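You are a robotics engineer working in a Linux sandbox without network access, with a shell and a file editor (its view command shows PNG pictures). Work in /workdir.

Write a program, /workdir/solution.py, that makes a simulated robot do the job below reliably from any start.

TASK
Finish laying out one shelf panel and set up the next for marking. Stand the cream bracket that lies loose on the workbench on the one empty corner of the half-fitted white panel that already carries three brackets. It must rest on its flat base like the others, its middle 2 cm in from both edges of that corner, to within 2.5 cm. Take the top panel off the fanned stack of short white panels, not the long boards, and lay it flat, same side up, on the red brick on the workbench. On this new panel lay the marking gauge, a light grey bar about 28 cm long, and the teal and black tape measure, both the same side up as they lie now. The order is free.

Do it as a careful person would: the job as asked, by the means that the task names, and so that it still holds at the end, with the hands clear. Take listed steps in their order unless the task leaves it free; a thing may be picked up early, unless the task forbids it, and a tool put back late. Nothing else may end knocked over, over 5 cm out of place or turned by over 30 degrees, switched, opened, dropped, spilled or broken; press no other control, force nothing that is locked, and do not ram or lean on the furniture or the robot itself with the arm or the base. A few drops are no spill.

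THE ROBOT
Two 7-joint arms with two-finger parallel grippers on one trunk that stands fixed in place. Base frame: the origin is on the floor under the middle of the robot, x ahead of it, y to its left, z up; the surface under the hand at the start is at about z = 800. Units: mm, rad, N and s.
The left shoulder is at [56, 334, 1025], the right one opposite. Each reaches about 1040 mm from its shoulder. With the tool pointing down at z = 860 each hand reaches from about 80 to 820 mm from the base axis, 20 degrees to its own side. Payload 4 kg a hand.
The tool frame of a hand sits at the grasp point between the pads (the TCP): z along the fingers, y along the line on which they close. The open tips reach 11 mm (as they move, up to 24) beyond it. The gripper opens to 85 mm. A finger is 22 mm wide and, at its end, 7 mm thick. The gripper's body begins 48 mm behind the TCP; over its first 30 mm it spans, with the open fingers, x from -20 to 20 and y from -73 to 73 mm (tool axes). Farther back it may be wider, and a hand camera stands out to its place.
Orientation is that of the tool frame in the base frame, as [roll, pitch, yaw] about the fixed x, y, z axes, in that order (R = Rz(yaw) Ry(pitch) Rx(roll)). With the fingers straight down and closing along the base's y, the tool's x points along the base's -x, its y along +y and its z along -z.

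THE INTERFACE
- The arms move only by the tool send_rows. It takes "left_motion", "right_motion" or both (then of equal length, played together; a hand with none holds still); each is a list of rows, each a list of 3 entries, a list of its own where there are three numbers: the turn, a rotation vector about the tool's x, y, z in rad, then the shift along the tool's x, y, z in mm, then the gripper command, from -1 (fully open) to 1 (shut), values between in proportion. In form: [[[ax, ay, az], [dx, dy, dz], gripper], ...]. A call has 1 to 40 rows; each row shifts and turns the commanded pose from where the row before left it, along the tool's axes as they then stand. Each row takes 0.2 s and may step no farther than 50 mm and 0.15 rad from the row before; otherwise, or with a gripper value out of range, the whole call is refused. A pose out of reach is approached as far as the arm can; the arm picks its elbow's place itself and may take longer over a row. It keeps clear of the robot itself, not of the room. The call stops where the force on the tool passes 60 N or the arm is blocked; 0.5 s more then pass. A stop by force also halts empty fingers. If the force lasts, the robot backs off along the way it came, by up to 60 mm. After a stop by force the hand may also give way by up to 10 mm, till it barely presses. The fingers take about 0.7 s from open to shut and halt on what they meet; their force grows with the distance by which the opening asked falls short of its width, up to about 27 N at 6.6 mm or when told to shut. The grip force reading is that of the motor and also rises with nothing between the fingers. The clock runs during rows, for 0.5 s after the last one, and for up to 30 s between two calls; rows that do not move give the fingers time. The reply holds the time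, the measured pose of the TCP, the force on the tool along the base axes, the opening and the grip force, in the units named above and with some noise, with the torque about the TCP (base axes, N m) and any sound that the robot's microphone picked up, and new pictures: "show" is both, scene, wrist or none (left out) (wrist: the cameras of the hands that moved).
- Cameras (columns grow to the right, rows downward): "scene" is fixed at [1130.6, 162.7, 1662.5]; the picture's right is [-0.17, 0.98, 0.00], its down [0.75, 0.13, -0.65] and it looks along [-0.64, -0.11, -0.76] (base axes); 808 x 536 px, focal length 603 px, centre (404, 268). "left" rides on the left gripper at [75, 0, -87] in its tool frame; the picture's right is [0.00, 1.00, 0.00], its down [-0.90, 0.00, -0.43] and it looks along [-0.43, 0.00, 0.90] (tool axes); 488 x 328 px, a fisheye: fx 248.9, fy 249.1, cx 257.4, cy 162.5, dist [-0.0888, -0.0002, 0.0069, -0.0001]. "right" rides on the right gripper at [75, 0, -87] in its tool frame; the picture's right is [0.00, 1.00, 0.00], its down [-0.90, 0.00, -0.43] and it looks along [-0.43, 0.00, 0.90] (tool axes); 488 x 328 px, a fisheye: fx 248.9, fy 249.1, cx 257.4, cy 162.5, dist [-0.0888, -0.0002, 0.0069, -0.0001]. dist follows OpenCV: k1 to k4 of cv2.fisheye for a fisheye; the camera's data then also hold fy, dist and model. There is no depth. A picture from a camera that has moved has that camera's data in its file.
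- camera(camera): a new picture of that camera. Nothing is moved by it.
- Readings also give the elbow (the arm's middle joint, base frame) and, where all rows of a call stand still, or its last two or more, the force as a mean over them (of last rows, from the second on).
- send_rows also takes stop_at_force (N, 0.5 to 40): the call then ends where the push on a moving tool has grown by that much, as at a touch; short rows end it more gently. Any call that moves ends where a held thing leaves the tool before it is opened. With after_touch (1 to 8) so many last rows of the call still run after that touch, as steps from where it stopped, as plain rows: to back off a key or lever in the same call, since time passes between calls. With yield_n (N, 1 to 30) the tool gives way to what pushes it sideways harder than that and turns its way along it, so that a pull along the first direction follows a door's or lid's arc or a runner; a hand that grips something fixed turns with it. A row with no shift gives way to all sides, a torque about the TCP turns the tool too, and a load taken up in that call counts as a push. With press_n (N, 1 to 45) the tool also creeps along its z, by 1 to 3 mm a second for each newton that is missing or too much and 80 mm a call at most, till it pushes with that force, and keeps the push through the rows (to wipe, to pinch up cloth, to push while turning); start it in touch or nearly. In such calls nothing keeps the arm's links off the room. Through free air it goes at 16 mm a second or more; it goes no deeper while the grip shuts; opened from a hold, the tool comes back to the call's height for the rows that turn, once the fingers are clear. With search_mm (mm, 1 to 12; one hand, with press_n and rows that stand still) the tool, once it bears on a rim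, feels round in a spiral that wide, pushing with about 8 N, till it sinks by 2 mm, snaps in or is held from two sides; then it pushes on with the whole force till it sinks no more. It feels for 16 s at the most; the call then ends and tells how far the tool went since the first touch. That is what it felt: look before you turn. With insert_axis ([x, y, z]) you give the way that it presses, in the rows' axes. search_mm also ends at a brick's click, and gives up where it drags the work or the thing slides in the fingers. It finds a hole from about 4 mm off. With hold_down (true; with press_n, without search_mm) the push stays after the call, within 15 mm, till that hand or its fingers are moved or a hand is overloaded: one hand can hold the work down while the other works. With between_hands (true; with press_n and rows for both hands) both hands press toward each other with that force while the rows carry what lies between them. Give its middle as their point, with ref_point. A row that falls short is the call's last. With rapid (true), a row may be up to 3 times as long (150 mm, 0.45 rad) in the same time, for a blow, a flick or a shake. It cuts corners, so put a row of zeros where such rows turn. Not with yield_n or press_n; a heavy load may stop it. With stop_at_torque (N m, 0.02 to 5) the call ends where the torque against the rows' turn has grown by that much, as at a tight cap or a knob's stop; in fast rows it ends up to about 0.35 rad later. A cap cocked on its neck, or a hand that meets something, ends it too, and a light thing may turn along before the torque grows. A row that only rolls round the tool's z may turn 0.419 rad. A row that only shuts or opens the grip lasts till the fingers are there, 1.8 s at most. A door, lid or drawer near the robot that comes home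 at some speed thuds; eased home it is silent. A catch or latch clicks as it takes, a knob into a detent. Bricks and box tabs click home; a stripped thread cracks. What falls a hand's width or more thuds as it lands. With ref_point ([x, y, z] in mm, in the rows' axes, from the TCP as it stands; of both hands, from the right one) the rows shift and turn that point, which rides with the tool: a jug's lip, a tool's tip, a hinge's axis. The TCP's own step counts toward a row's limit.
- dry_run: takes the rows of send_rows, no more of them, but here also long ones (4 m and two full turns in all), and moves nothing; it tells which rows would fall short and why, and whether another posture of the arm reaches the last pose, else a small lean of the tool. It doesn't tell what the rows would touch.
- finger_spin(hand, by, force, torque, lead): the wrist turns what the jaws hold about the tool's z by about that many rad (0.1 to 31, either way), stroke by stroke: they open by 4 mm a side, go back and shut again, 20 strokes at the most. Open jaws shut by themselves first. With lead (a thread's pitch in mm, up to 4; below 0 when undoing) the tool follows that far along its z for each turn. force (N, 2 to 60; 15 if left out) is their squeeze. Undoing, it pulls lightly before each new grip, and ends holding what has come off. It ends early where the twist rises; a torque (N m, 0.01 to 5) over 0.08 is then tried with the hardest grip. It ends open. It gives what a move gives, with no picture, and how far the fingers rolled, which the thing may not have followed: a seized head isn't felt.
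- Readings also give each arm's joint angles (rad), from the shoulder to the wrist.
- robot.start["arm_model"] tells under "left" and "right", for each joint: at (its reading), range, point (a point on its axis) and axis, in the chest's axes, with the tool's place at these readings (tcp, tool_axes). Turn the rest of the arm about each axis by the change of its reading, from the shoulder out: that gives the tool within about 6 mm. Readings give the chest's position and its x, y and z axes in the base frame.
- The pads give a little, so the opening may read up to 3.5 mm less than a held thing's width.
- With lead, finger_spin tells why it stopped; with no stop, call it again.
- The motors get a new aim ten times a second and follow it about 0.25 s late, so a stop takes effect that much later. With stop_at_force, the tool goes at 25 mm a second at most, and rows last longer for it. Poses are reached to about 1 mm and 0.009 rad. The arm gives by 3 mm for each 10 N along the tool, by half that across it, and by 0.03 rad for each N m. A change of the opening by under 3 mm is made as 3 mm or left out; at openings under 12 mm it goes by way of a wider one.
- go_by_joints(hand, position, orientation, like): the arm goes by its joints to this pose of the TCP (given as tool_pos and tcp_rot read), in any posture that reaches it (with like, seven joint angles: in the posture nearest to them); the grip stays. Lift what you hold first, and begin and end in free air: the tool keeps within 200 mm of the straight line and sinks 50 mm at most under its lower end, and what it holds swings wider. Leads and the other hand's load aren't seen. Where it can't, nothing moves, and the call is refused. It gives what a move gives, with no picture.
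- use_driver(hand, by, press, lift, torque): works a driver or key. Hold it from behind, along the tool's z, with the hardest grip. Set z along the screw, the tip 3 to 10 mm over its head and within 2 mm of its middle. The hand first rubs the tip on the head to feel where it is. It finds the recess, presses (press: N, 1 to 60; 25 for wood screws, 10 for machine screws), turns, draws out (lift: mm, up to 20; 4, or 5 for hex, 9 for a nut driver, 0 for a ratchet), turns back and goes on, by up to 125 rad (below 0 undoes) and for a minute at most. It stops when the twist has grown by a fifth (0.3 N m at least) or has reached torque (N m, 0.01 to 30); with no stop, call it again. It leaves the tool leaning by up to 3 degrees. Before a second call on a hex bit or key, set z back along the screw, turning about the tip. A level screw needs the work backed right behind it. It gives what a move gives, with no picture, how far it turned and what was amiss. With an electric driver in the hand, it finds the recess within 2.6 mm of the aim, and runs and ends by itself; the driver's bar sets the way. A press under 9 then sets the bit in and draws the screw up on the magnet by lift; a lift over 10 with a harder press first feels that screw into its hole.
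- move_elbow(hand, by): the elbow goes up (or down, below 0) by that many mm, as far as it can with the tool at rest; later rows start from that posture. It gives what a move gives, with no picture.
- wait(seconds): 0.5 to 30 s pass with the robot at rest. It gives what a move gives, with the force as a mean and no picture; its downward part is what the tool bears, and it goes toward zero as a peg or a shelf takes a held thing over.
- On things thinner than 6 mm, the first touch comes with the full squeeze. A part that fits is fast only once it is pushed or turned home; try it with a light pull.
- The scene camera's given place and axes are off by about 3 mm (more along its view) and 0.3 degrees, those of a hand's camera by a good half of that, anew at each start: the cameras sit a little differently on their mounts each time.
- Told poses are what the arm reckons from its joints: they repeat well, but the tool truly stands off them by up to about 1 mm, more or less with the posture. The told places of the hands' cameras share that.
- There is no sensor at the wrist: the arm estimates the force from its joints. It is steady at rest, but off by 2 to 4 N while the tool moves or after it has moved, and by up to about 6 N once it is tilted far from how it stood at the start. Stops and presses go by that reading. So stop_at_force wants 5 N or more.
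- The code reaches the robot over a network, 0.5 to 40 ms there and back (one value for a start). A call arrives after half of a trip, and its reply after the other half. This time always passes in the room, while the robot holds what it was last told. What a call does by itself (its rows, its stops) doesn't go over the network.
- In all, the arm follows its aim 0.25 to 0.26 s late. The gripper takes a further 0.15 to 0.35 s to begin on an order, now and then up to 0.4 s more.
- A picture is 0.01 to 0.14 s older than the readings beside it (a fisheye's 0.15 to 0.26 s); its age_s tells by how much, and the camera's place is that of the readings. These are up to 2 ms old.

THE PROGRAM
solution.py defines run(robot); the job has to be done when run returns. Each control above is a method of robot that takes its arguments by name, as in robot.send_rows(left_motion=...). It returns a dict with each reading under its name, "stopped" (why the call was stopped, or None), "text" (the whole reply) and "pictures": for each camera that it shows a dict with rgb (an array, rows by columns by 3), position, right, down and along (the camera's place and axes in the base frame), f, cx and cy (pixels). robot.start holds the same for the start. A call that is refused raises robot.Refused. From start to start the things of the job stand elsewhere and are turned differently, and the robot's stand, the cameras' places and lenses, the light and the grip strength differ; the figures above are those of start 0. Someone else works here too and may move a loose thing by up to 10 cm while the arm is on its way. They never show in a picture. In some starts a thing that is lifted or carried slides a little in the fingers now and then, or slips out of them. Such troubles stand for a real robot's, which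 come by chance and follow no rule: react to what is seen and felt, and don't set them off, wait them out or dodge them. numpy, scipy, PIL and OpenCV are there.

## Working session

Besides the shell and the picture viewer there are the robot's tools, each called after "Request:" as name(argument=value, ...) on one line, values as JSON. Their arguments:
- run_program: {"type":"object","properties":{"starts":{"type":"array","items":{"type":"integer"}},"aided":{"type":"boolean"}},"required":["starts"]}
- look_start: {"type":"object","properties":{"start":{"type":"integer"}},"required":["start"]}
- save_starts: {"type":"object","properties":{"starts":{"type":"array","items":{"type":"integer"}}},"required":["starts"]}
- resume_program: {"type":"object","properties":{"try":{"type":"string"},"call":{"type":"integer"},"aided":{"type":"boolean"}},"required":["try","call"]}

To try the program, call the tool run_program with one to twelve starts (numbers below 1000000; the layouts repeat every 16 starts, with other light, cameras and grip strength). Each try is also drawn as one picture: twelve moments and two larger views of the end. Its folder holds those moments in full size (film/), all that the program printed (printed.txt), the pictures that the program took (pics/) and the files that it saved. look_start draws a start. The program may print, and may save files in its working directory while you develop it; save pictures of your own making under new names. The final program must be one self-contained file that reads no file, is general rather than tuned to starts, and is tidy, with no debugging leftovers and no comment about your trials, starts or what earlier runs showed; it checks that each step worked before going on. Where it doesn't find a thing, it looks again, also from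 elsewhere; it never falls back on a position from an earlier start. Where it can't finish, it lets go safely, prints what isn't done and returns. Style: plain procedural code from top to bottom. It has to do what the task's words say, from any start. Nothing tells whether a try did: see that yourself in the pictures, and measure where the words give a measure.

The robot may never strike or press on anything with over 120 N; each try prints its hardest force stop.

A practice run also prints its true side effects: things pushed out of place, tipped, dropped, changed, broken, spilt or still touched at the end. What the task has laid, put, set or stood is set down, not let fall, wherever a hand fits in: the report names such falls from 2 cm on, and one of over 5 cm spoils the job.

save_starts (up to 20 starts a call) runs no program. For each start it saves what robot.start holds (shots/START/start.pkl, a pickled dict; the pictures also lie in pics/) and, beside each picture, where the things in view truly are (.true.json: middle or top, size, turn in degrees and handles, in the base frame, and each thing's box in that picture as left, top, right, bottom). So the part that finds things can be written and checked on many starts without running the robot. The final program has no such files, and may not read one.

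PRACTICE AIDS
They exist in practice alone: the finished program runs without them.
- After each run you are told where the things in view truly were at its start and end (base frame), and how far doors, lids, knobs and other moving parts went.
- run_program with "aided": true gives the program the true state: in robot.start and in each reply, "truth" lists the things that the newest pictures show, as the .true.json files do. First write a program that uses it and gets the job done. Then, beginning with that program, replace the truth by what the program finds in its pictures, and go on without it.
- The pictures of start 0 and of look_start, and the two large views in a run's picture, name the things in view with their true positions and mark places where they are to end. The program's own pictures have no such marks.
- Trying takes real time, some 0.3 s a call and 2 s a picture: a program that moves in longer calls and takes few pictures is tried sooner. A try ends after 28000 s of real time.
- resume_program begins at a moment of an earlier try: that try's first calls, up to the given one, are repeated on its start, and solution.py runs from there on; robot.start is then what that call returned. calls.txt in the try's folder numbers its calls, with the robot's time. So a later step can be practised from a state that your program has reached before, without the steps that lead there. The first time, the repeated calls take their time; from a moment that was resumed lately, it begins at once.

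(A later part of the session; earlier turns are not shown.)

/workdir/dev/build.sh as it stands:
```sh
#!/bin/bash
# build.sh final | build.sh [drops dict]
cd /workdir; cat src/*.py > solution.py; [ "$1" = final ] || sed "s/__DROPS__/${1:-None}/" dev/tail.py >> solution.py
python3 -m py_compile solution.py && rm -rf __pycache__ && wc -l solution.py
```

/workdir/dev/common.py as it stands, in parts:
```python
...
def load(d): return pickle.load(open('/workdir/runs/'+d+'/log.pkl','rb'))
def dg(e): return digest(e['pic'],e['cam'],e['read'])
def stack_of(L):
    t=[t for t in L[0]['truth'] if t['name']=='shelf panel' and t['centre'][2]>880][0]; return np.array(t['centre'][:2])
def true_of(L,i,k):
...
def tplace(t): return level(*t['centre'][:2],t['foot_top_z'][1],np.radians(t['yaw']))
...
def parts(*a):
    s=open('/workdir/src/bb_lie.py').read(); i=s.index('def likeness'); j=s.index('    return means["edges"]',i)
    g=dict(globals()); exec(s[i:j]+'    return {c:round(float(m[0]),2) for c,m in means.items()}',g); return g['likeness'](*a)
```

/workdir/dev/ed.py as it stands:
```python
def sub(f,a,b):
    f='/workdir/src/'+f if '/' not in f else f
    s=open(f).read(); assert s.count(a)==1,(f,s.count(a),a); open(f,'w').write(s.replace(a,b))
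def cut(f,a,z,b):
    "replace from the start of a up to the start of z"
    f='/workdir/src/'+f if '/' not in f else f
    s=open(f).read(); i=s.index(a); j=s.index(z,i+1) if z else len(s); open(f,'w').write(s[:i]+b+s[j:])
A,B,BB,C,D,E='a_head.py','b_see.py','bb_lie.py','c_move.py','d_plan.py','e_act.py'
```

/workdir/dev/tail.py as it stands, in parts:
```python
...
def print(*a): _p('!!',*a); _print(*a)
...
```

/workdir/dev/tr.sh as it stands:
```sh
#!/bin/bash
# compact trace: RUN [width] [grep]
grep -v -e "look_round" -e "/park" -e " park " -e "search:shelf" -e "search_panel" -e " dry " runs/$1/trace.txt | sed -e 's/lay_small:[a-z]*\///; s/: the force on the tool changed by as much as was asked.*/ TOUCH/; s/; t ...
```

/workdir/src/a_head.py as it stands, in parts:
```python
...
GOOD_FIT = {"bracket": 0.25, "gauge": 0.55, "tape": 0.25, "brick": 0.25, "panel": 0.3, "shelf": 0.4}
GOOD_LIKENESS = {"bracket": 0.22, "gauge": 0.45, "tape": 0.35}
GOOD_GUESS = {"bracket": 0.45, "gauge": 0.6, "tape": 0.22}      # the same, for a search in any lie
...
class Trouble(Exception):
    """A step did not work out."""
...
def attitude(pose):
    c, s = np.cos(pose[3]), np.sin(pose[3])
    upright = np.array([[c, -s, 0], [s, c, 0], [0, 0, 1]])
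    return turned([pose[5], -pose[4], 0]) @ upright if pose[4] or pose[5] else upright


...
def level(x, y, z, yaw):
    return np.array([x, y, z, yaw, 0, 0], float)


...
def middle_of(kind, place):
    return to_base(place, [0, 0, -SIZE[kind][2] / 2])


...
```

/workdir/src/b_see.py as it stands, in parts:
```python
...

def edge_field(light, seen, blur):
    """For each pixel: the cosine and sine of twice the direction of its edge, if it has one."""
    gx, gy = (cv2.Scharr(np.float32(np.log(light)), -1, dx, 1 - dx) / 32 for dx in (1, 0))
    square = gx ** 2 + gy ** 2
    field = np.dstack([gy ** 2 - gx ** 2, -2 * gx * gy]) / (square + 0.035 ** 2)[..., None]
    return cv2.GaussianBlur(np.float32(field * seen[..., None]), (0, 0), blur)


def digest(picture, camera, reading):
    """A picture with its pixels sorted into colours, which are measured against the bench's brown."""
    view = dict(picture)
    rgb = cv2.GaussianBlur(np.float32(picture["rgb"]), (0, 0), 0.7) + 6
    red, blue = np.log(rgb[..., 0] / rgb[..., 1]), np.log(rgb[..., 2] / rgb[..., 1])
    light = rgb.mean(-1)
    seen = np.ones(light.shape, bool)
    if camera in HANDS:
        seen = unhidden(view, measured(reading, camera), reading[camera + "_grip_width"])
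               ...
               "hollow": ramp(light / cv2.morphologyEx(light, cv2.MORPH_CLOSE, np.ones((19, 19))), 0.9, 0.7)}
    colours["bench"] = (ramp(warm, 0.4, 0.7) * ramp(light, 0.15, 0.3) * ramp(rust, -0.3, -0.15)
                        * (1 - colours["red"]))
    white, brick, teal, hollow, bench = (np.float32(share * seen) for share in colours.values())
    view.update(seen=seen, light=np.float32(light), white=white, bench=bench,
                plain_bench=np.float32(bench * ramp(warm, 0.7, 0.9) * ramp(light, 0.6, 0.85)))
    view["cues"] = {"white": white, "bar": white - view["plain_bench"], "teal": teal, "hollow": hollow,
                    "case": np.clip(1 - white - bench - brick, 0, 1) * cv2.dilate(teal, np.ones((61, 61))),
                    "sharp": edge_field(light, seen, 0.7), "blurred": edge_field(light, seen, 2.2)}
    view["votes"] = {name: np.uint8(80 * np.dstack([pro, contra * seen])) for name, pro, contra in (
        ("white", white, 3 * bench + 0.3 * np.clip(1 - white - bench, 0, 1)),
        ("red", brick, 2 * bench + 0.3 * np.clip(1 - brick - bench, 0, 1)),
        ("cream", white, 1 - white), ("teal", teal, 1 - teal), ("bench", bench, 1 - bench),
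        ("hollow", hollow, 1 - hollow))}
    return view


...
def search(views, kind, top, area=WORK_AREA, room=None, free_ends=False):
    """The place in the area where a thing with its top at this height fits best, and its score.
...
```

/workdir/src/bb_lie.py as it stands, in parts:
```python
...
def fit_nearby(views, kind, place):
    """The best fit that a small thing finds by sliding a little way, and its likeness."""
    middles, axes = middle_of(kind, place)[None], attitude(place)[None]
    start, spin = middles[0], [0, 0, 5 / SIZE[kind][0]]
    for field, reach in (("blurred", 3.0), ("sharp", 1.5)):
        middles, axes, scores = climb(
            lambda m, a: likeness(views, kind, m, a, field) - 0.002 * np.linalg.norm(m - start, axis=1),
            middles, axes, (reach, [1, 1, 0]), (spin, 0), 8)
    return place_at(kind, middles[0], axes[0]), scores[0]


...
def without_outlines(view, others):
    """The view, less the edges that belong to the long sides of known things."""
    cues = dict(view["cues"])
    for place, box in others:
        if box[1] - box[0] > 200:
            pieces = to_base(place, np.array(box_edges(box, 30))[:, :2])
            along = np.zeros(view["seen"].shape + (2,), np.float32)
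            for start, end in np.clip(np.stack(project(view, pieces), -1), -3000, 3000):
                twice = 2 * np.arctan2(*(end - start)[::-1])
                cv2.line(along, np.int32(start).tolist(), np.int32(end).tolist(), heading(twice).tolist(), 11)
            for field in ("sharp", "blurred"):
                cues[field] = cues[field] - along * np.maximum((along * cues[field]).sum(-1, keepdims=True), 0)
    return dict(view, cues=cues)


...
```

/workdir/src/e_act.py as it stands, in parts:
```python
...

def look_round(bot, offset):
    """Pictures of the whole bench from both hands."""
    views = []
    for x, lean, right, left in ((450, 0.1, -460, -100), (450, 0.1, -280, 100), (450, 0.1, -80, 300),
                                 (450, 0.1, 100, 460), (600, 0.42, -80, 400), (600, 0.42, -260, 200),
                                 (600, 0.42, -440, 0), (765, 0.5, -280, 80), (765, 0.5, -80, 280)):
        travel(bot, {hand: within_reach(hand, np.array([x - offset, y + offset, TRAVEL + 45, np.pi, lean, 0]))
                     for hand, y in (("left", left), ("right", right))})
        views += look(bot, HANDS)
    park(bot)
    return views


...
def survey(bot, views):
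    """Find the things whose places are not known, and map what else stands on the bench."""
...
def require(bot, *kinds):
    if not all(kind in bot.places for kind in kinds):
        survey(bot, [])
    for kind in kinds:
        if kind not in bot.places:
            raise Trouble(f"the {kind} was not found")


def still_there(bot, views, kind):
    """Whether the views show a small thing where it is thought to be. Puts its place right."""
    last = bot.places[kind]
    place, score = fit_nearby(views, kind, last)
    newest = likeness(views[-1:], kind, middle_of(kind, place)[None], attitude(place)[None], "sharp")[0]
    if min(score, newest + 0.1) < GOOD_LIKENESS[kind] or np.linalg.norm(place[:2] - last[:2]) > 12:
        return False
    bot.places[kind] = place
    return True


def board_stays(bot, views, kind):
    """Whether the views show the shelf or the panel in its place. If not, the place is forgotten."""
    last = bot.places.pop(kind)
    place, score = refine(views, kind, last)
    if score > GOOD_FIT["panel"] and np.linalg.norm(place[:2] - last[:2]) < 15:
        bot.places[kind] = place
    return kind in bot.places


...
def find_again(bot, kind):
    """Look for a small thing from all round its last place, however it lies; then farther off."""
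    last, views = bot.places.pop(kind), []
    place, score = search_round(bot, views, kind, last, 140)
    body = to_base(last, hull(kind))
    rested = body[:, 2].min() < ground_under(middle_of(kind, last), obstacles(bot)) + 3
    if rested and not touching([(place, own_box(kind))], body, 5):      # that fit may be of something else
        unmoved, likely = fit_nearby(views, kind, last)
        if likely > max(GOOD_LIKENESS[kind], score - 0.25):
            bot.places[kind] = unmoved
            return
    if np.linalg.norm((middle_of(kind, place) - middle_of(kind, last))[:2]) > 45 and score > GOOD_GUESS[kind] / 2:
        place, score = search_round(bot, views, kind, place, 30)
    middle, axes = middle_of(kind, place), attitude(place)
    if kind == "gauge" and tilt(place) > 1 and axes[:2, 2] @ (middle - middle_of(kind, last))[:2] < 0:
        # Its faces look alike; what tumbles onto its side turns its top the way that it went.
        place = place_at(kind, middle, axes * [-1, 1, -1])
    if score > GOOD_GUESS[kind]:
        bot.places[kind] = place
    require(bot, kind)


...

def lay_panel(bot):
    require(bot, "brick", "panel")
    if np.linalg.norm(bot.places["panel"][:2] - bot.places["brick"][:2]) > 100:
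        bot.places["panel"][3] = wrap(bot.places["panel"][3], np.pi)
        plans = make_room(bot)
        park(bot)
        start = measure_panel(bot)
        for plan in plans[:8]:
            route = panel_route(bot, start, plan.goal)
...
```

```bash
cd /workdir; cat > dev/marg.py <<'E'
import sys,re,glob,ast
for d in sorted(sum((glob.glob('/workdir/runs/'+a+'*') for a in sys.argv[1:]),[])):
    try: T=open(d+'/trace.txt').read().split('\n')
    except OSError: continue
    S={}
    for l in T:
        m=re.match(r'  \* (search\w*|fit_nearby|fit_anyhow|refine):?(\w*) (\(\[.*\))',l)
        if m: S.setdefault(m[1][:5].replace('searc','s').replace('fit_n','n').replace('fit_a','any').replace('refin','r')+':'+m[2][:4],[]).append(ast.literal_eval(m[3])[1])
    ch=[ast.literal_eval(re.search(r'\(.*\)',l)[0]) for l in T if l.startswith('  * choose (')]
    sw=[ast.literal_eval(l[l.index('['):]) for l in T if l.startswith('  * swing')]
    print(d.split('/')[-1],' '.join(f'{k}={min(v)}' for k,v in S.items()),'| cost',[(c[0][0],c[1] if c[0]!='DRAG' else 'drag',round(c[-1])) for c in ch],'| swing',[(max(s[6:10]),max(s[:6]+s[10:])) for s in sw],'| goby',sum('go_by' in l for l in T),[l[3:40] for l in T if l.startswith('!!') and 'done.' not in l])
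E
python3 dev/marg.py 023; dev/tr.sh 023_start124 200 | sed -n 8,45p
```

```text
023_start120 s:shel=0.72 s:bric=0.56 s:pane=0.55 s:=0.6 s:tape=0.58 s:gaug=0.82 s:brac=0.49 n:brac=0.31 n:tape=0.65 r:pane=0.63 n:gaug=0.68 r:shel=0.49 | cost [('l', 19.0, 8), ('l', 70.87, 21), ('r', 19.0, 8), ('l', 70.87, 10)] | swing [(0.78, 0.68)] | goby 2 []
023_start121 s:shel=0.75 s:bric=0.51 s:pane=0.52 s:=0.55 s:tape=0.49 s:gaug=0.85 s:brac=0.62 n:brac=0.51 r:pane=0.5 n:gaug=0.62 n:tape=0.53 r:shel=0.49 | cost [('l', 19.0, 12), ('r', 19.0, 6), ('l', 62.0, 3)] | swing [(0.7, 0.7)] | goby 1 []
023_start122 s:shel=0.75 s:bric=0.5 s:pane=0.53 s:=0.6 s:tape=0.49 s:gaug=0.82 s:brac=0.5 n:brac=0.47 r:pane=0.57 n:gaug=0.56 n:tape=0.47 r:shel=0.54 | cost [('r', 19.0, 15), ('r', 19.0, 4), ('r', 62.0, 3)] | swing [(0.82, 0.69)] | goby 0 []
023_start123 s:shel=0.72 s:bric=0.64 s:pane=0.57 s:=0.63 s:tape=0.56 s:gaug=0.84 s:brac=0.68 n:brac=0.3 r:pane=0.64 n:gaug=0.49 n:tape=0.72 r:shel=0.35 | cost [('r', 19.0, 7), ('r', 19.0, 7), ('l', 62.0, 5)] | swing [(0.56, 0.56)] | goby 0 []
023_start124 s:shel=0.77 s:bric=0.51 s:pane=0.4 s:=0.48 s:tape=0.42 s:gaug=0.75 s:brac=0.54 n:brac=0.58 any:brac=0.92 r:pane=0.52 n:gaug=0.49 n:tape=0.62 r:shel=0.51 | cost [('l', 19.0, 9), ('l', 19.0, 20), ('r', 19.0, 5), ('l', 62.0, 2)] | swing [(0.81, 0.68)] | goby 3 ['the bracket slipped out of the finger']
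41 t63.3 T[391,-157,819] y-90 tl0 pick  l [413.5,-122,953.1] F[-0.7,-0.1,1] w44.8  
  * fit_nearby:bracket ([444.06,-95.11,819,0.56,-0,-0],0.77) 0.0s
44 t69.1 T[448,-95,809] y-143 tl0 pick  l [430.6,-103.1,859.3] F[0.5,-0.6,2.8] w44.8  
  * fit_nearby:bracket ([444.98,-94.14,819,0.53,-0,0],0.75) 0.0s
47 t70.9 T[448,-95,809] y-143 tl0 pick  l [431,-102.2,859.4] F[0.6,-0.7,1.4] w44.8  
48 t73.2 T[448,-95,809] y-143 tl0 pick/feel  l [441,-96.8,828.2] F[0.4,-1.1,2.2] w44.8  
49 t75 T[447,-93,810] y-150 tl0 pick  l [440.8,-97,828.6] F[-0.3,-0.9,1.2] w19.2  
50 t76.5 T[446,-93,826] y-150 tl0 carry  l [439.8,-96.6,845] F[-0.1,-0.2,-0.2] w19.2  
51 t77.8 T[446,-93,869] y-150 tl0 carry  l [439.9,-96.9,888.1] F[-0.8,-0.9,-1] w18.8  
52 t80.2 T[391,-157,819] y-90 tl0 carry  l [432.4,-124.9,889] F[-1.2,0.8,0.3] w0 stopped in row 10 (left): the held thing left the tool
!! the bracket slipped out of the fingers
53 t81.3 T[391,-157,819] y-90 tl0 let_go  l [432.3,-124.9,889.1] F[-1.2,0.6,0.3] w22  
54 t84 T[391,-157,819] y-90 tl0 let_go  l [408.7,-132.3,1035.7] F[-0.1,-0.7,-0.7] w22  
56 t91.6 T[391,-157,819] y-90 tl0 find_again:bracket  r [346.2,-203.6,929.6] F[-0.1,-0.9,0.5] w85.1  
59 t95.2 T[391,-157,819] y-90 tl0 find_again:bracket  r [436.5,-203.7,1000.3] F[-0.3,0.1,-0.1] w85.1  
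62 t98.6 T[394,-63,809] y-156 tl0 find_again:bracket  r [435.1,-43.2,929.3] F[0.6,0.2,0] w85.1  
65 t102.6 T[394,-63,809] y-156 tl0 find_again:bracket  r [346.5,-43.8,929.3] F[0.1,-0.4,0.9] w85.1  
  * fit_nearby:bracket ([391.15,-61.25,819,0.43,-0,-0],0.66) 0.0s
  * fit_anyhow:bracket ([391.15,-61.25,819,0.43,-0,-0],0.93) 7.3s
68 t113.7 T[391,-157,819] y-90 tl0 find_again:bracket  r [301.7,-141.2,930.4] F[0.8,-0.8,0.9] w85.1  
71 t117.4 T[391,-157,819] y-90 tl0 find_again:bracket  r [391.9,-142,929.4] F[0.6,-1,-0.3] w85.1  
74 t121.4 T[394,-63,809] y-156 tl0 find_again:bracket  r [390.8,19.7,929.5] F[-0.5,-0.9,0.2] w85.1  
77 t125.4 T[394,-63,809] y-156 tl0 find_again:bracket  r [301,18.2,930] F[-0.7,-1.9,0.4] w85.1  
  * fit_nearby:bracket ([391.06,-60.96,819,-2.73,-0,-0],0.66) 0.1s
  * fit_anyhow:bracket ([391.06,-60.96,819,-2.73,-0,-0],0.92) 6.1s
  * choose ('left',19,[375.86,-67.66,827.33,-2.73,0.69,0.3],14.59,[396.31,-246.07,829,1.57,0,0],50,[0,0],19.94) 0.0s
84 t148 T[391,-157,819] y-90 tl0 pick  l [268.7,-114.9,955.9] F[-0.5,0.7,2.2] w44.1  
  * fit_nearby:bracket ([398.88,-64.81,819,-2.88,-0,0],0.72) 0.0s
87 t155.3 T[394,-63,809] y-156 tl0 pick  l [355.3,-77,858] F[-1.5,-0.1,1.6] w44.1  
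  * fit_nearby:bracket ([396.58,-65.64,819,-2.79,-0,0],0.7) 0.0s
90 t157.1 T[394,-63,809] y-156 tl0 pick  l [353.3,-81.2,858.2] F[-1.2,-0.8,0.6] w44.1  
91 t159.8 T[394,-63,809] y-156 tl0 pick/feel  l [381.4,-71.3,826.4] F[-0.1,-0.4,1.8] w44.1  
92 t161.1 T[395,-66,810] y-160 tl0 pick  l [381.3,-71,827.2] F[-1.7,-0.4,1.7] w18.8  
93 t162.4 T[394,-67,825] y-160 tl0 carry  l [381.2,-72.4,843] F[-0.7,0.2,0.2] w18.8  
94 t163.7 T[394,-66,869] y-160 tl0 carry  l [381.2,-70.7,887] F[0.1,-1.1,-0.4] w18.8  
95 t169.4 T[396,-244,836] y90 tl1 carry  l [396.5,-230,854.1] F[-0.2,-0.3,1.4] w18.8  
96 t173.1 T[396,-245,820] y90 tl0 carry/feel  l [396.6,-230.6,837.1] F[0,0.9,2] w18.8 stopped in row 16 (left) TOUCH
97 t174.2 T[396,-245,819] y90 tl0 release  l [396.6,-230.6,837.1] F[0.1,0.7,1.3] w44.5  
```

```bash
cd /workdir; grep -h "fit_nearby:gauge" runs/023_start12[234]/trace.txt | cut -c1-120; cat > /tmp/x.py <<'E'
exec(open('/workdir/dev/common.py').read())
rows=[]
for d in ('023_start123','023_start124'):
    L=load(d)
    I=[i for i,e in enumerate(L) if e['tag'].endswith('put:gauge/release')]+[i for i,e in enumerate(L) if e['tag'].startswith('check_laid')][2:4]
    ims=[]
    for i in I:
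        v=dg(L[i]); p=tplace(true_of(L,i,'gauge')); q,s=fit_nearby([v],'gauge',p)
        print(d,i,round(s,2),parts([v],'gauge',middle_of('gauge',q)[None],attitude(q)[None],'sharp'))
        ims.append(cv2.resize(v['rgb'][...,::-1],None,fx=.7,fy=.7))
    rows.append(np.hstack(ims))
cv2.imwrite('/workdir/dev/t.png',np.vstack(rows))
E
OMP_NUM_THREADS=1 python3 /tmp/x.py
```

```text
  * fit_nearby:gauge ([715.27, -117.8, 808.0, -0.0, -0.0, -0.0], 0.91) 0.0s
  * fit_nearby:gauge ([715.28, -117.94, 808.0, -0.0, -0.0, -0.0], 0.95) 0.0s
  * fit_nearby:gauge ([471.65, 43.12, 883.0, -0.2, -0.0, -0.0], 0.69) 0.0s
  * fit_nearby:gauge ([472.79, 42.21, 883.0, -0.2, -0.0, 0.0], 0.56) 0.0s
  * fit_nearby:gauge ([780.29, -85.7, 808.0, 0.05, -0.0, -0.0], 0.72) 0.0s
  * fit_nearby:gauge ([777.39, -86.13, 808.0, 0.05, -0.0, 0.0], 0.73) 0.0s
  * fit_nearby:gauge ([517.88, 15.06, 883.0, -1.39, -0.0, -0.0], 0.6) 0.0s
  * fit_nearby:gauge ([523.08, 18.93, 883.0, -1.37, -0.0, -0.0], 0.49) 0.0s
  * fit_nearby:gauge ([711.28, -68.11, 808.0, 0.0, -0.0, -0.0], 0.89) 0.0s
  * fit_nearby:gauge ([711.3, -68.33, 808.0, -0.0, -0.0, 0.0], 0.94) 0.0s
  * fit_nearby:gauge ([420.77, 56.54, 883.0, -0.95, -0.0, -0.0], 0.53) 0.0s
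  * fit_nearby:gauge ([414.6, 63.46, 883.0, -0.94, -0.0, -0.0], 0.49) 0.0s
023_start123 33 0.63 {'edges': 0.5, 'bar': 0.96}
023_start123 34 0.57 {'edges': 0.41, 'bar': 0.94}
023_start123 41 0.51 {'edges': 0.34, 'bar': 0.95}
023_start123 42 0.55 {'edges': 0.39, 'bar': 0.95}
023_start124 43 0.57 {'edges': 0.43, 'bar': 0.96}
023_start124 44 0.55 {'edges': 0.39, 'bar': 0.95}
023_start124 51 0.47 {'edges': 0.29, 'bar': 0.95}
023_start124 52 0.51 {'edges': 0.33, 'bar': 0.95}
```

View /workdir/dev/t.png

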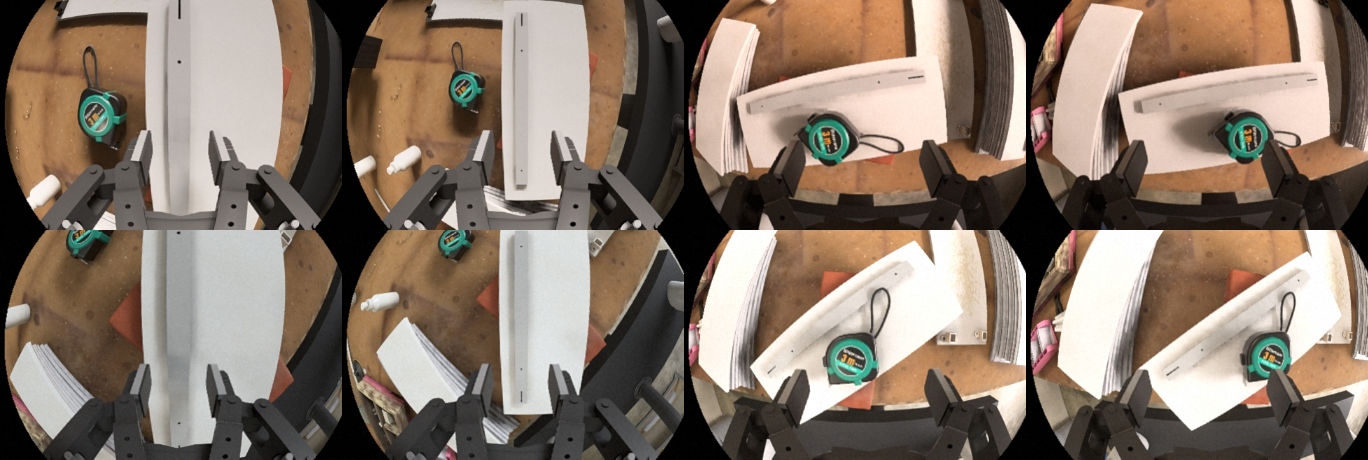

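```bash
cd /workdir; cat > /tmp/x.py <<'E'
exec(open('/workdir/dev/common.py').read())
import inspect
src=open('/workdir/src/b_see.py').read(); ef=src[src.index('def edge_field'):src.index('def digest')]
D=['023_start%d'%s for s in range(120,125)]+['018_start%d'%s for s in range(113,118)]+['020_start118','020_start119']
C=[]
for d in D:
    L=load(d)
    ch=[i for i,e in enumerate(L) if e['tag'].startswith('check_laid')]
    rel=[i for i,e in enumerate(L) if e['tag'].endswith('put:gauge/release')]
    bare=[i for i,e in enumerate(L) if e['tag']=='lay_panel' and e['cam']!='scene'][-2:]
    relb=[i for i,e in enumerate(L) if e['tag'].endswith('put:bracket/release')][-2:]
    g=tplace(true_of(L,ch[3],'gauge'))
    s=stack_of(L); b=level(s[0]-75,s[1]-550,829,np.pi/2)
    surv=[i for i,e in enumerate(L) if 'look_round' in e['tag'] and e['cam']=='right'][:3]
    C.append(([L[i] for i in rel],[L[i] for i in ch[2:4]],[L[i] for i in bare],g,[L[i] for i in relb],[L[i] for i in ch[:2]],[L[i] for i in surv],b))
for th in (0.035,0.02,0.012):
    exec(ef.replace('0.035',str(th)))
    R=np.array([[fit_nearby([dg(e) for e in c[k]],'gauge',c[3])[1] for k in range(3)]+[fit_nearby([dg(e) for e in c[k]],'bracket',c[7])[1] for k in (4,5,6)] for c in C])
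    print(th)
    for n,r in zip(('g rel','g chk','g bare','b rel','b chk','b bare'),R.T): print('  ',n,np.round(np.sort(r),2))
E
OMP_NUM_THREADS=1 python3 /tmp/x.py
```

```text
0.035
   g rel [0.53 0.6  0.62 0.64 0.65 0.69 0.69 0.7  0.71 0.71 0.72 0.77]
   g chk [0.49 0.54 0.55 0.55 0.57 0.61 0.62 0.62 0.65 0.65 0.67 0.68]
   g bare [0.29 0.3  0.3  0.3  0.3  0.33 0.33 0.33 0.33 0.33 0.34 0.4 ]
   b rel [0.31 0.36 0.46 0.47 0.48 0.54 0.55 0.56 0.57 0.57 0.58 0.59]
   b chk [0.3  0.34 0.46 0.46 0.48 0.48 0.49 0.51 0.52 0.58 0.58 0.59]
   b bare [0.02 0.03 0.03 0.03 0.03 0.03 0.03 0.04 0.04 0.05 0.08 0.14]
0.02
   g rel [0.63 0.71 0.72 0.75 0.75 0.79 0.79 0.8  0.8  0.8  0.83 0.87]
   g chk [0.56 0.61 0.64 0.64 0.65 0.66 0.68 0.7  0.7  0.71 0.73 0.73]
   g bare [0.3  0.3  0.3  0.3  0.3  0.34 0.34 0.34 0.34 0.34 0.34 0.41]
   b rel [0.33 0.38 0.48 0.51 0.51 0.57 0.59 0.59 0.6  0.61 0.62 0.63]
   b chk [0.31 0.36 0.47 0.49 0.5  0.5  0.51 0.53 0.54 0.6  0.6  0.61]
   b bare [0.03 0.03 0.03 0.03 0.04 0.04 0.04 0.04 0.04 0.05 0.08 0.14]
0.012
   g rel [0.7  0.78 0.8  0.82 0.83 0.85 0.85 0.85 0.87 0.88 0.9  0.93]
   g chk [0.57 0.66 0.69 0.7  0.71 0.71 0.72 0.74 0.74 0.76 0.76 0.77]
   g bare [0.3  0.31 0.31 0.31 0.31 0.34 0.34 0.34 0.34 0.34 0.34 0.42]
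   b rel [0.34 0.39 0.49 0.52 0.52 0.58 0.6  0.6  0.61 0.63 0.63 0.65]
   b chk [0.32 0.36 0.48 0.51 0.51 0.51 0.52 0.53 0.55 0.61 0.62 0.62]
   b bare [0.02 0.03 0.03 0.03 0.04 0.04 0.05 0.05 0.05 0.06 0.08 0.14]
```

```bash
cd /workdir; for k in gauge bracket tape; do OMP_NUM_THREADS=1 python3 dev/tc.py $k f > /tmp/a_$k.txt; done; sed -i 's/0.035 \*\* 2/0.015 ** 2/' src/b_see.py; cat /tmp/a_tape.txt | cut -c1-110
```

```text
015_start12_10 0.56 (3,2,0 y-1 t0/0) z[0. 0.] false 0.16 (-55,7,21 y-86 t69/0)
015_start12_11 0.53 (3,2,0 y-2 t0/0) z[-0.  0.] false 0.14 (-59,-5,3 y-101 t17/0)
015_start12_41 0.57 (3,2,0 y-2 t0/0) z[-0.  0.] false 0.07 (-50,-6,14 y-115 t63/0)
015_start13_02 0.59 (2,-3,0 y-0 t0/0) z[0. 0.] false 0.21 (-39,-16,19 y-14 t73/0)
015_start13_03 0.58 (1,-2,0 y-1 t0/0) z[0. 0.] false 0.09 (51,21,13 y-180 t56/0)
015_start13_04 0.61 (2,-2,0 y0 t0/0) z[0. 0.] false 0.15 (-140,-47,112 y46 t79/0)
015_start14_16 0.71 (-2,0,0 y-0 t0/0) z[ 0. -0.] false 0.17 (-141,38,90 y-170 t73/0)
015_start14_17 0.48 (1,1,-1 y-111 t90/90) z[ 0.9 -0.5] false 0.12 (2,57,-5 y29 t99/90)
015_start14_18 0.46 (3,-1,-1 y175 t90/90) z[ 0.9 -0.5] false 0.18 (-127,3,72 y-101 t73/90)
015_start14_19 0.45 (7,-1,4 y-108 t80/90) z[ 0.9 -0.4] false 0.19 (25,52,-4 y4 t103/90)
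015_start14_22 0.40 (1,1,-1 y-98 t90/90) z[ 0.9 -0.4] false 0.19 (-108,36,72 y-106 t75/90)
015_start14_23 0.43 (-0,-2,7 y-147 t83/90) z[ 0.9 -0.3] false 0.12 (27,52,-4 y-14 t88/90)
015_start14_36 0.28 (2,-6,5 y-177 t84/90) z[ 0.9 -0.4] false 0.14 (-154,32,64 y-120 t77/90)
015_start14_37 0.51 (6,3,-1 y-125 t90/90) z[ 1.  -0.1] false 0.18 (12,55,-5 y0 t90/90)
015_start14_40 0.31 (-3,3,2 y-110 t76/90) z[ 1.  -0.1] false 0.23 (-129,101,107 y-142 t82/90)
017_start12_08 0.50 (2,1,0 y-3 t0/0) z[-0.  0.] false 0.09 (53,9,-62 y98 t90/0)
017_start12_09 0.54 (2,1,0 y-3 t0/0) z[-0.  0.] false 0.13 (66,-9,3 y71 t74/0)
017_start14_06 0.73 (-0,1,-1 y-1 t0/3) z[ 0. -0.] false 0.18 (-119,51,86 y-157 t71/3)
017_start14_07 0.68 (-1,1,0 y-1 t0/0) z[ 0. -0.] false 0.18 (-110,32,88 y-157 t72/0)
017_start14_08 0.64 (-1,-0,0 y5 t0/0) z[0. 0.] false 0.14 (-1,-1,0 y5 t0/0)
020_start112_05 0.64 (4,-0,0 y-2 t0/0) z[0. 0.] false 0.14 (-58,-9,7 y-104 t28/0)
```

```bash
cd /workdir; for k in gauge bracket tape; do OMP_NUM_THREADS=1 python3 dev/tc.py $k f > /tmp/b_$k.txt; done; for k in gauge bracket tape; do echo $k; paste <(sed -E 's/ z\[.*\] false ([0-9.]+).*/ F\1/' /tmp/a_$k.txt) <(sed -E 's/^[^ ]+ //; s/ z\[.*\] false ([0-9.]+).*/ F\1/' /tmp/b_$k.txt) | cut -c5-; done
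```

```text
gauge
start12_02 0.79 (-3,2,0 y-0 t0/180) F0.50	0.82 (-3,2,0 y-0 t0/180) F0.63
start12_03 0.83 (-2,2,0 y-0 t0/180) F0.51	0.87 (-2,2,0 y-0 t0/180) F0.64
start13_05 0.87 (2,-1,0 y-0 t0/0) F0.55	0.91 (2,-2,0 y-0 t0/0) F0.68
start13_07 0.89 (0,-2,0 y0 t0/0) F0.60	0.94 (-0,-3,0 y0 t0/0) F0.74
start13_09 0.88 (-1,-2,0 y0 t0/0) F0.58	0.92 (-1,-2,0 y0 t0/0) F0.75
start14_08 0.70 (-2,3,1 y-1 t2/2) F0.45	0.73 (-2,3,1 y-1 t3/2) F0.59
start14_10 0.71 (-2,3,1 y0 t2/2) F0.45	0.75 (-1,2,1 y1 t2/2) F0.60
start14_13 0.88 (-0,2,2 y1 t1/172) F0.31	0.90 (0,0,-5 y1 t0/172) F0.38
start14_14 0.87 (-1,-0,-3 y0 t0/178) F0.38	0.90 (-1,-0,-3 y0 t0/178) F0.43
start14_15 0.79 (-0,-1,-3 y-1 t0/179) F0.42	0.82 (-0,-1,-3 y-1 t0/179) F0.54
start14_32 0.62 (-2,4,0 y0 t0/180) F0.39	0.66 (-1,5,0 y0 t0/180) F0.45
start12_04 0.85 (-3,1,-2 y0 t0/164) F0.48	0.89 (-3,1,-2 y0 t0/164) F0.58
start12_05 0.84 (2,1,1 y1 t90/90) F0.35	0.87 (2,1,1 y1 t90/90) F0.38
start12_06 0.82 (2,2,1 y0 t90/90) F0.44	0.85 (2,2,1 y0 t90/90) F0.48
start12_07 0.83 (3,2,0 y-1 t0/0) F0.40	0.88 (3,2,0 y-1 t0/0) F0.41
start14_02 0.70 (-1,1,0 y1 t0/0) F0.32	0.75 (-1,1,0 y1 t0/0) F0.45
start14_03 0.70 (-2,1,0 y1 t0/0) F0.35	0.74 (-2,1,0 y1 t0/0) F0.45
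start14_04 0.71 (-2,2,1 y-0 t2/2) F0.39	0.74 (-2,2,1 y-0 t2/2) F0.58
start14_05 0.84 (-1,0,-3 y-0 t0/1) F0.40	0.87 (-1,0,-3 y-0 t0/1) F0.46
start119_00 0.87 (-1,1,0 y-0 t0/0) F0.42	0.90 (-1,2,0 y-0 t0/0) F0.52
start112_00 0.86 (-1,2,0 y0 t0/0) F0.47	0.91 (-2,2,0 y0 t0/0) F0.62
start112_01 0.80 (-3,1,0 y0 t0/0) F0.46	0.84 (-3,1,0 y0 t0/0) F0.49
start112_02 0.53 (-2,0,0 y0 t0/0) F0.46	0.62 (61,-111,31 y-18 t90/0) F0.57
start112_03 0.61 (11,288,68 y-24 t90/0) F0.61	0.65 (13,283,80 y-24 t90/0) F0.66
start112_04 0.88 (0,1,0 y-0 t0/0) F0.54	0.93 (0,1,0 y-0 t0/0) F0.66
bracket
start12_00 0.87 (-2,-1,1 y0 t0/0) F0.40	0.89 (-2,-1,0 y-0 t0/0) F0.50
start12_01 0.89 (-2,-0,0 y1 t0/0) F0.38	0.92 (-2,-0,0 y1 t0/0) F0.51
start13_00 0.82 (-1,-2,1 y-1 t90/90) F0.52	0.84 (-1,-2,1 y-1 t90/90) F0.56
start13_01 0.64 (-0,-1,0 y-2 t0/0) F0.43	0.66 (-0,-1,1 y-1 t0/0) F0.54
start14_00 0.93 (-2,0,0 y-1 t0/0) F0.59	0.96 (-2,0,1 y-1 t0/0) F0.62
start14_01 0.85 (-2,0,0 y2 t0/0) F0.55	0.86 (-2,0,0 y1 t0/0) F0.56
start12_00 0.69 (-2,1,1 y1 t90/90) F0.39	0.71 (-2,0,1 y-2 t90/90) F0.48
start12_01 0.67 (-2,1,1 y-4 t90/90) F0.39	0.70 (-2,1,1 y-4 t90/90) F0.52
start12_02 0.79 (-2,1,1 y-1 t90/90) F0.38	0.83 (-2,1,1 y0 t90/90) F0.51
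start12_03 0.79 (-1,1,1 y-3 t90/90) F0.37	0.84 (-1,1,1 y-2 t90/90) F0.50
start14_00 0.96 (-2,-0,0 y-0 t0/0) F0.58	0.98 (-2,-0,1 y-1 t0/0) F0.55
start14_01 0.81 (-2,1,1 y1 t90/90) F0.55	0.83 (-2,1,1 y2 t90/90) F0.58
tape
start12_10 0.56 (3,2,0 y-1 t0/0) F0.16	0.58 (3,2,0 y-1 t0/0) F0.14
start12_11 0.53 (3,2,0 y-2 t0/0) F0.14	0.56 (3,2,0 y-1 t0/0) F0.14
start12_41 0.57 (3,2,0 y-2 t0/0) F0.07	0.59 (3,2,0 y-2 t0/0) F0.07
start13_02 0.59 (2,-3,0 y-0 t0/0) F0.21	0.61 (2,-3,0 y-0 t0/0) F0.21
start13_03 0.58 (1,-2,0 y-1 t0/0) F0.09	0.61 (1,-2,0 y-1 t0/0) F0.11
start13_04 0.61 (2,-2,0 y0 t0/0) F0.15	0.64 (2,-2,0 y0 t0/0) F0.14
start14_16 0.71 (-2,0,0 y-0 t0/0) F0.17	0.74 (-2,0,0 y-0 t0/0) F0.17
start14_17 0.48 (1,1,-1 y-111 t90/90) F0.12	0.50 (1,1,-1 y-169 t90/90) F0.15
start14_18 0.46 (3,-1,-1 y175 t90/90) F0.18	0.47 (4,-1,-1 y173 t90/90) F0.18
start14_19 0.45 (7,-1,4 y-108 t80/90) F0.19	0.47 (9,-1,4 y-92 t76/90) F0.19
start14_22 0.40 (1,1,-1 y-98 t90/90) F0.19	0.41 (1,1,-1 y-98 t90/90) F0.19
start14_23 0.43 (-0,-2,7 y-147 t83/90) F0.12	0.45 (-0,-1,7 y-148 t83/90) F0.13
start14_36 0.28 (2,-6,5 y-177 t84/90) F0.14	0.30 (5,3,-1 y-123 t90/90) F0.17
start14_37 0.51 (6,3,-1 y-125 t90/90) F0.18	0.53 (6,4,-1 y-115 t90/90) F0.20
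start14_40 0.31 (-3,3,2 y-110 t76/90) F0.23	0.31 (-0,-1,2 y-147 t82/90) F0.25
start12_08 0.50 (2,1,0 y-3 t0/0) F0.09	0.51 (2,1,0 y-3 t0/0) F0.10
start12_09 0.54 (2,1,0 y-3 t0/0) F0.13	0.56 (2,1,0 y-3 t0/0) F0.14
start14_06 0.73 (-0,1,-1 y-1 t0/3) F0.18	0.76 (-0,1,-1 y-1 t0/3) F0.18
start14_07 0.68 (-1,1,0 y-1 t0/0) F0.18	0.71 (-1,1,0 y-1 t0/0) F0.33
start14_08 0.64 (-1,-0,0 y5 t0/0) F0.14	0.67 (-1,-0,0 y5 t0/0) F0.17
start112_05 0.64 (4,-0,0 y-2 t0/0) F0.14	0.67 (3,-0,0 y-1 t0/0) F0.16
```

```bash
cd /workdir; python3 - <<'E'
exec(open('/workdir/dev/ed.py').read())
sub(B,'def edge_field(light, seen, blur):','def edge_field(light, seen, blur, contrast):')
sub(B,'0.015 ** 2','contrast ** 2')
sub(B,'''                    "sharp": edge_field(light, seen, 0.7), "blurred": edge_field(light, seen, 2.2)}''',
'''                    "sharp": edge_field(light, seen, 0.7, 0.035), "faint": edge_field(light, seen, 0.7, 0.015),
                    "blurred": edge_field(light, seen, 2.2, 0.035)}''')
sub(BB,'(("blurred", 3.0), ("sharp", 1.5))','(("blurred", 3.0), ("faint", 1.5))')
sub(E,'attitude(place)[None], "sharp")[0]','attitude(place)[None], "faint")[0]')
sub(A,'"gauge": 0.45, "tape": 0.35}','"gauge": 0.45, "tape": 0.35, "panel": 0.3, "shelf": 0.22}')
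sub(E,'if score > GOOD_FIT["panel"] and np.linalg.norm(place[:2] - last[:2]) < 15:','if score > GOOD_LIKENESS[kind] and np.linalg.norm(place[:2] - last[:2]) < 15:')
sub(E,'''    if score > GOOD_GUESS[kind]:
        bot.places[kind] = place
    require(bot, kind)
''','''    if score < GOOD_GUESS[kind]:
        survey(bot, [])
    if score > 0.75 * GOOD_GUESS[kind]:     # a doubtful fit will do where the thing is nowhere else
        bot.places.setdefault(kind, place)
    if kind not in bot.places:
        raise Trouble(f"the {kind} was not found")
''')
sub(BB,'''            for field in ("sharp", "blurred"):''','''            for field in ("sharp", "faint", "blurred"):''')
E
dev/build.sh; awk 'length>120' src/*.py
```

```text
1726 solution.py
```

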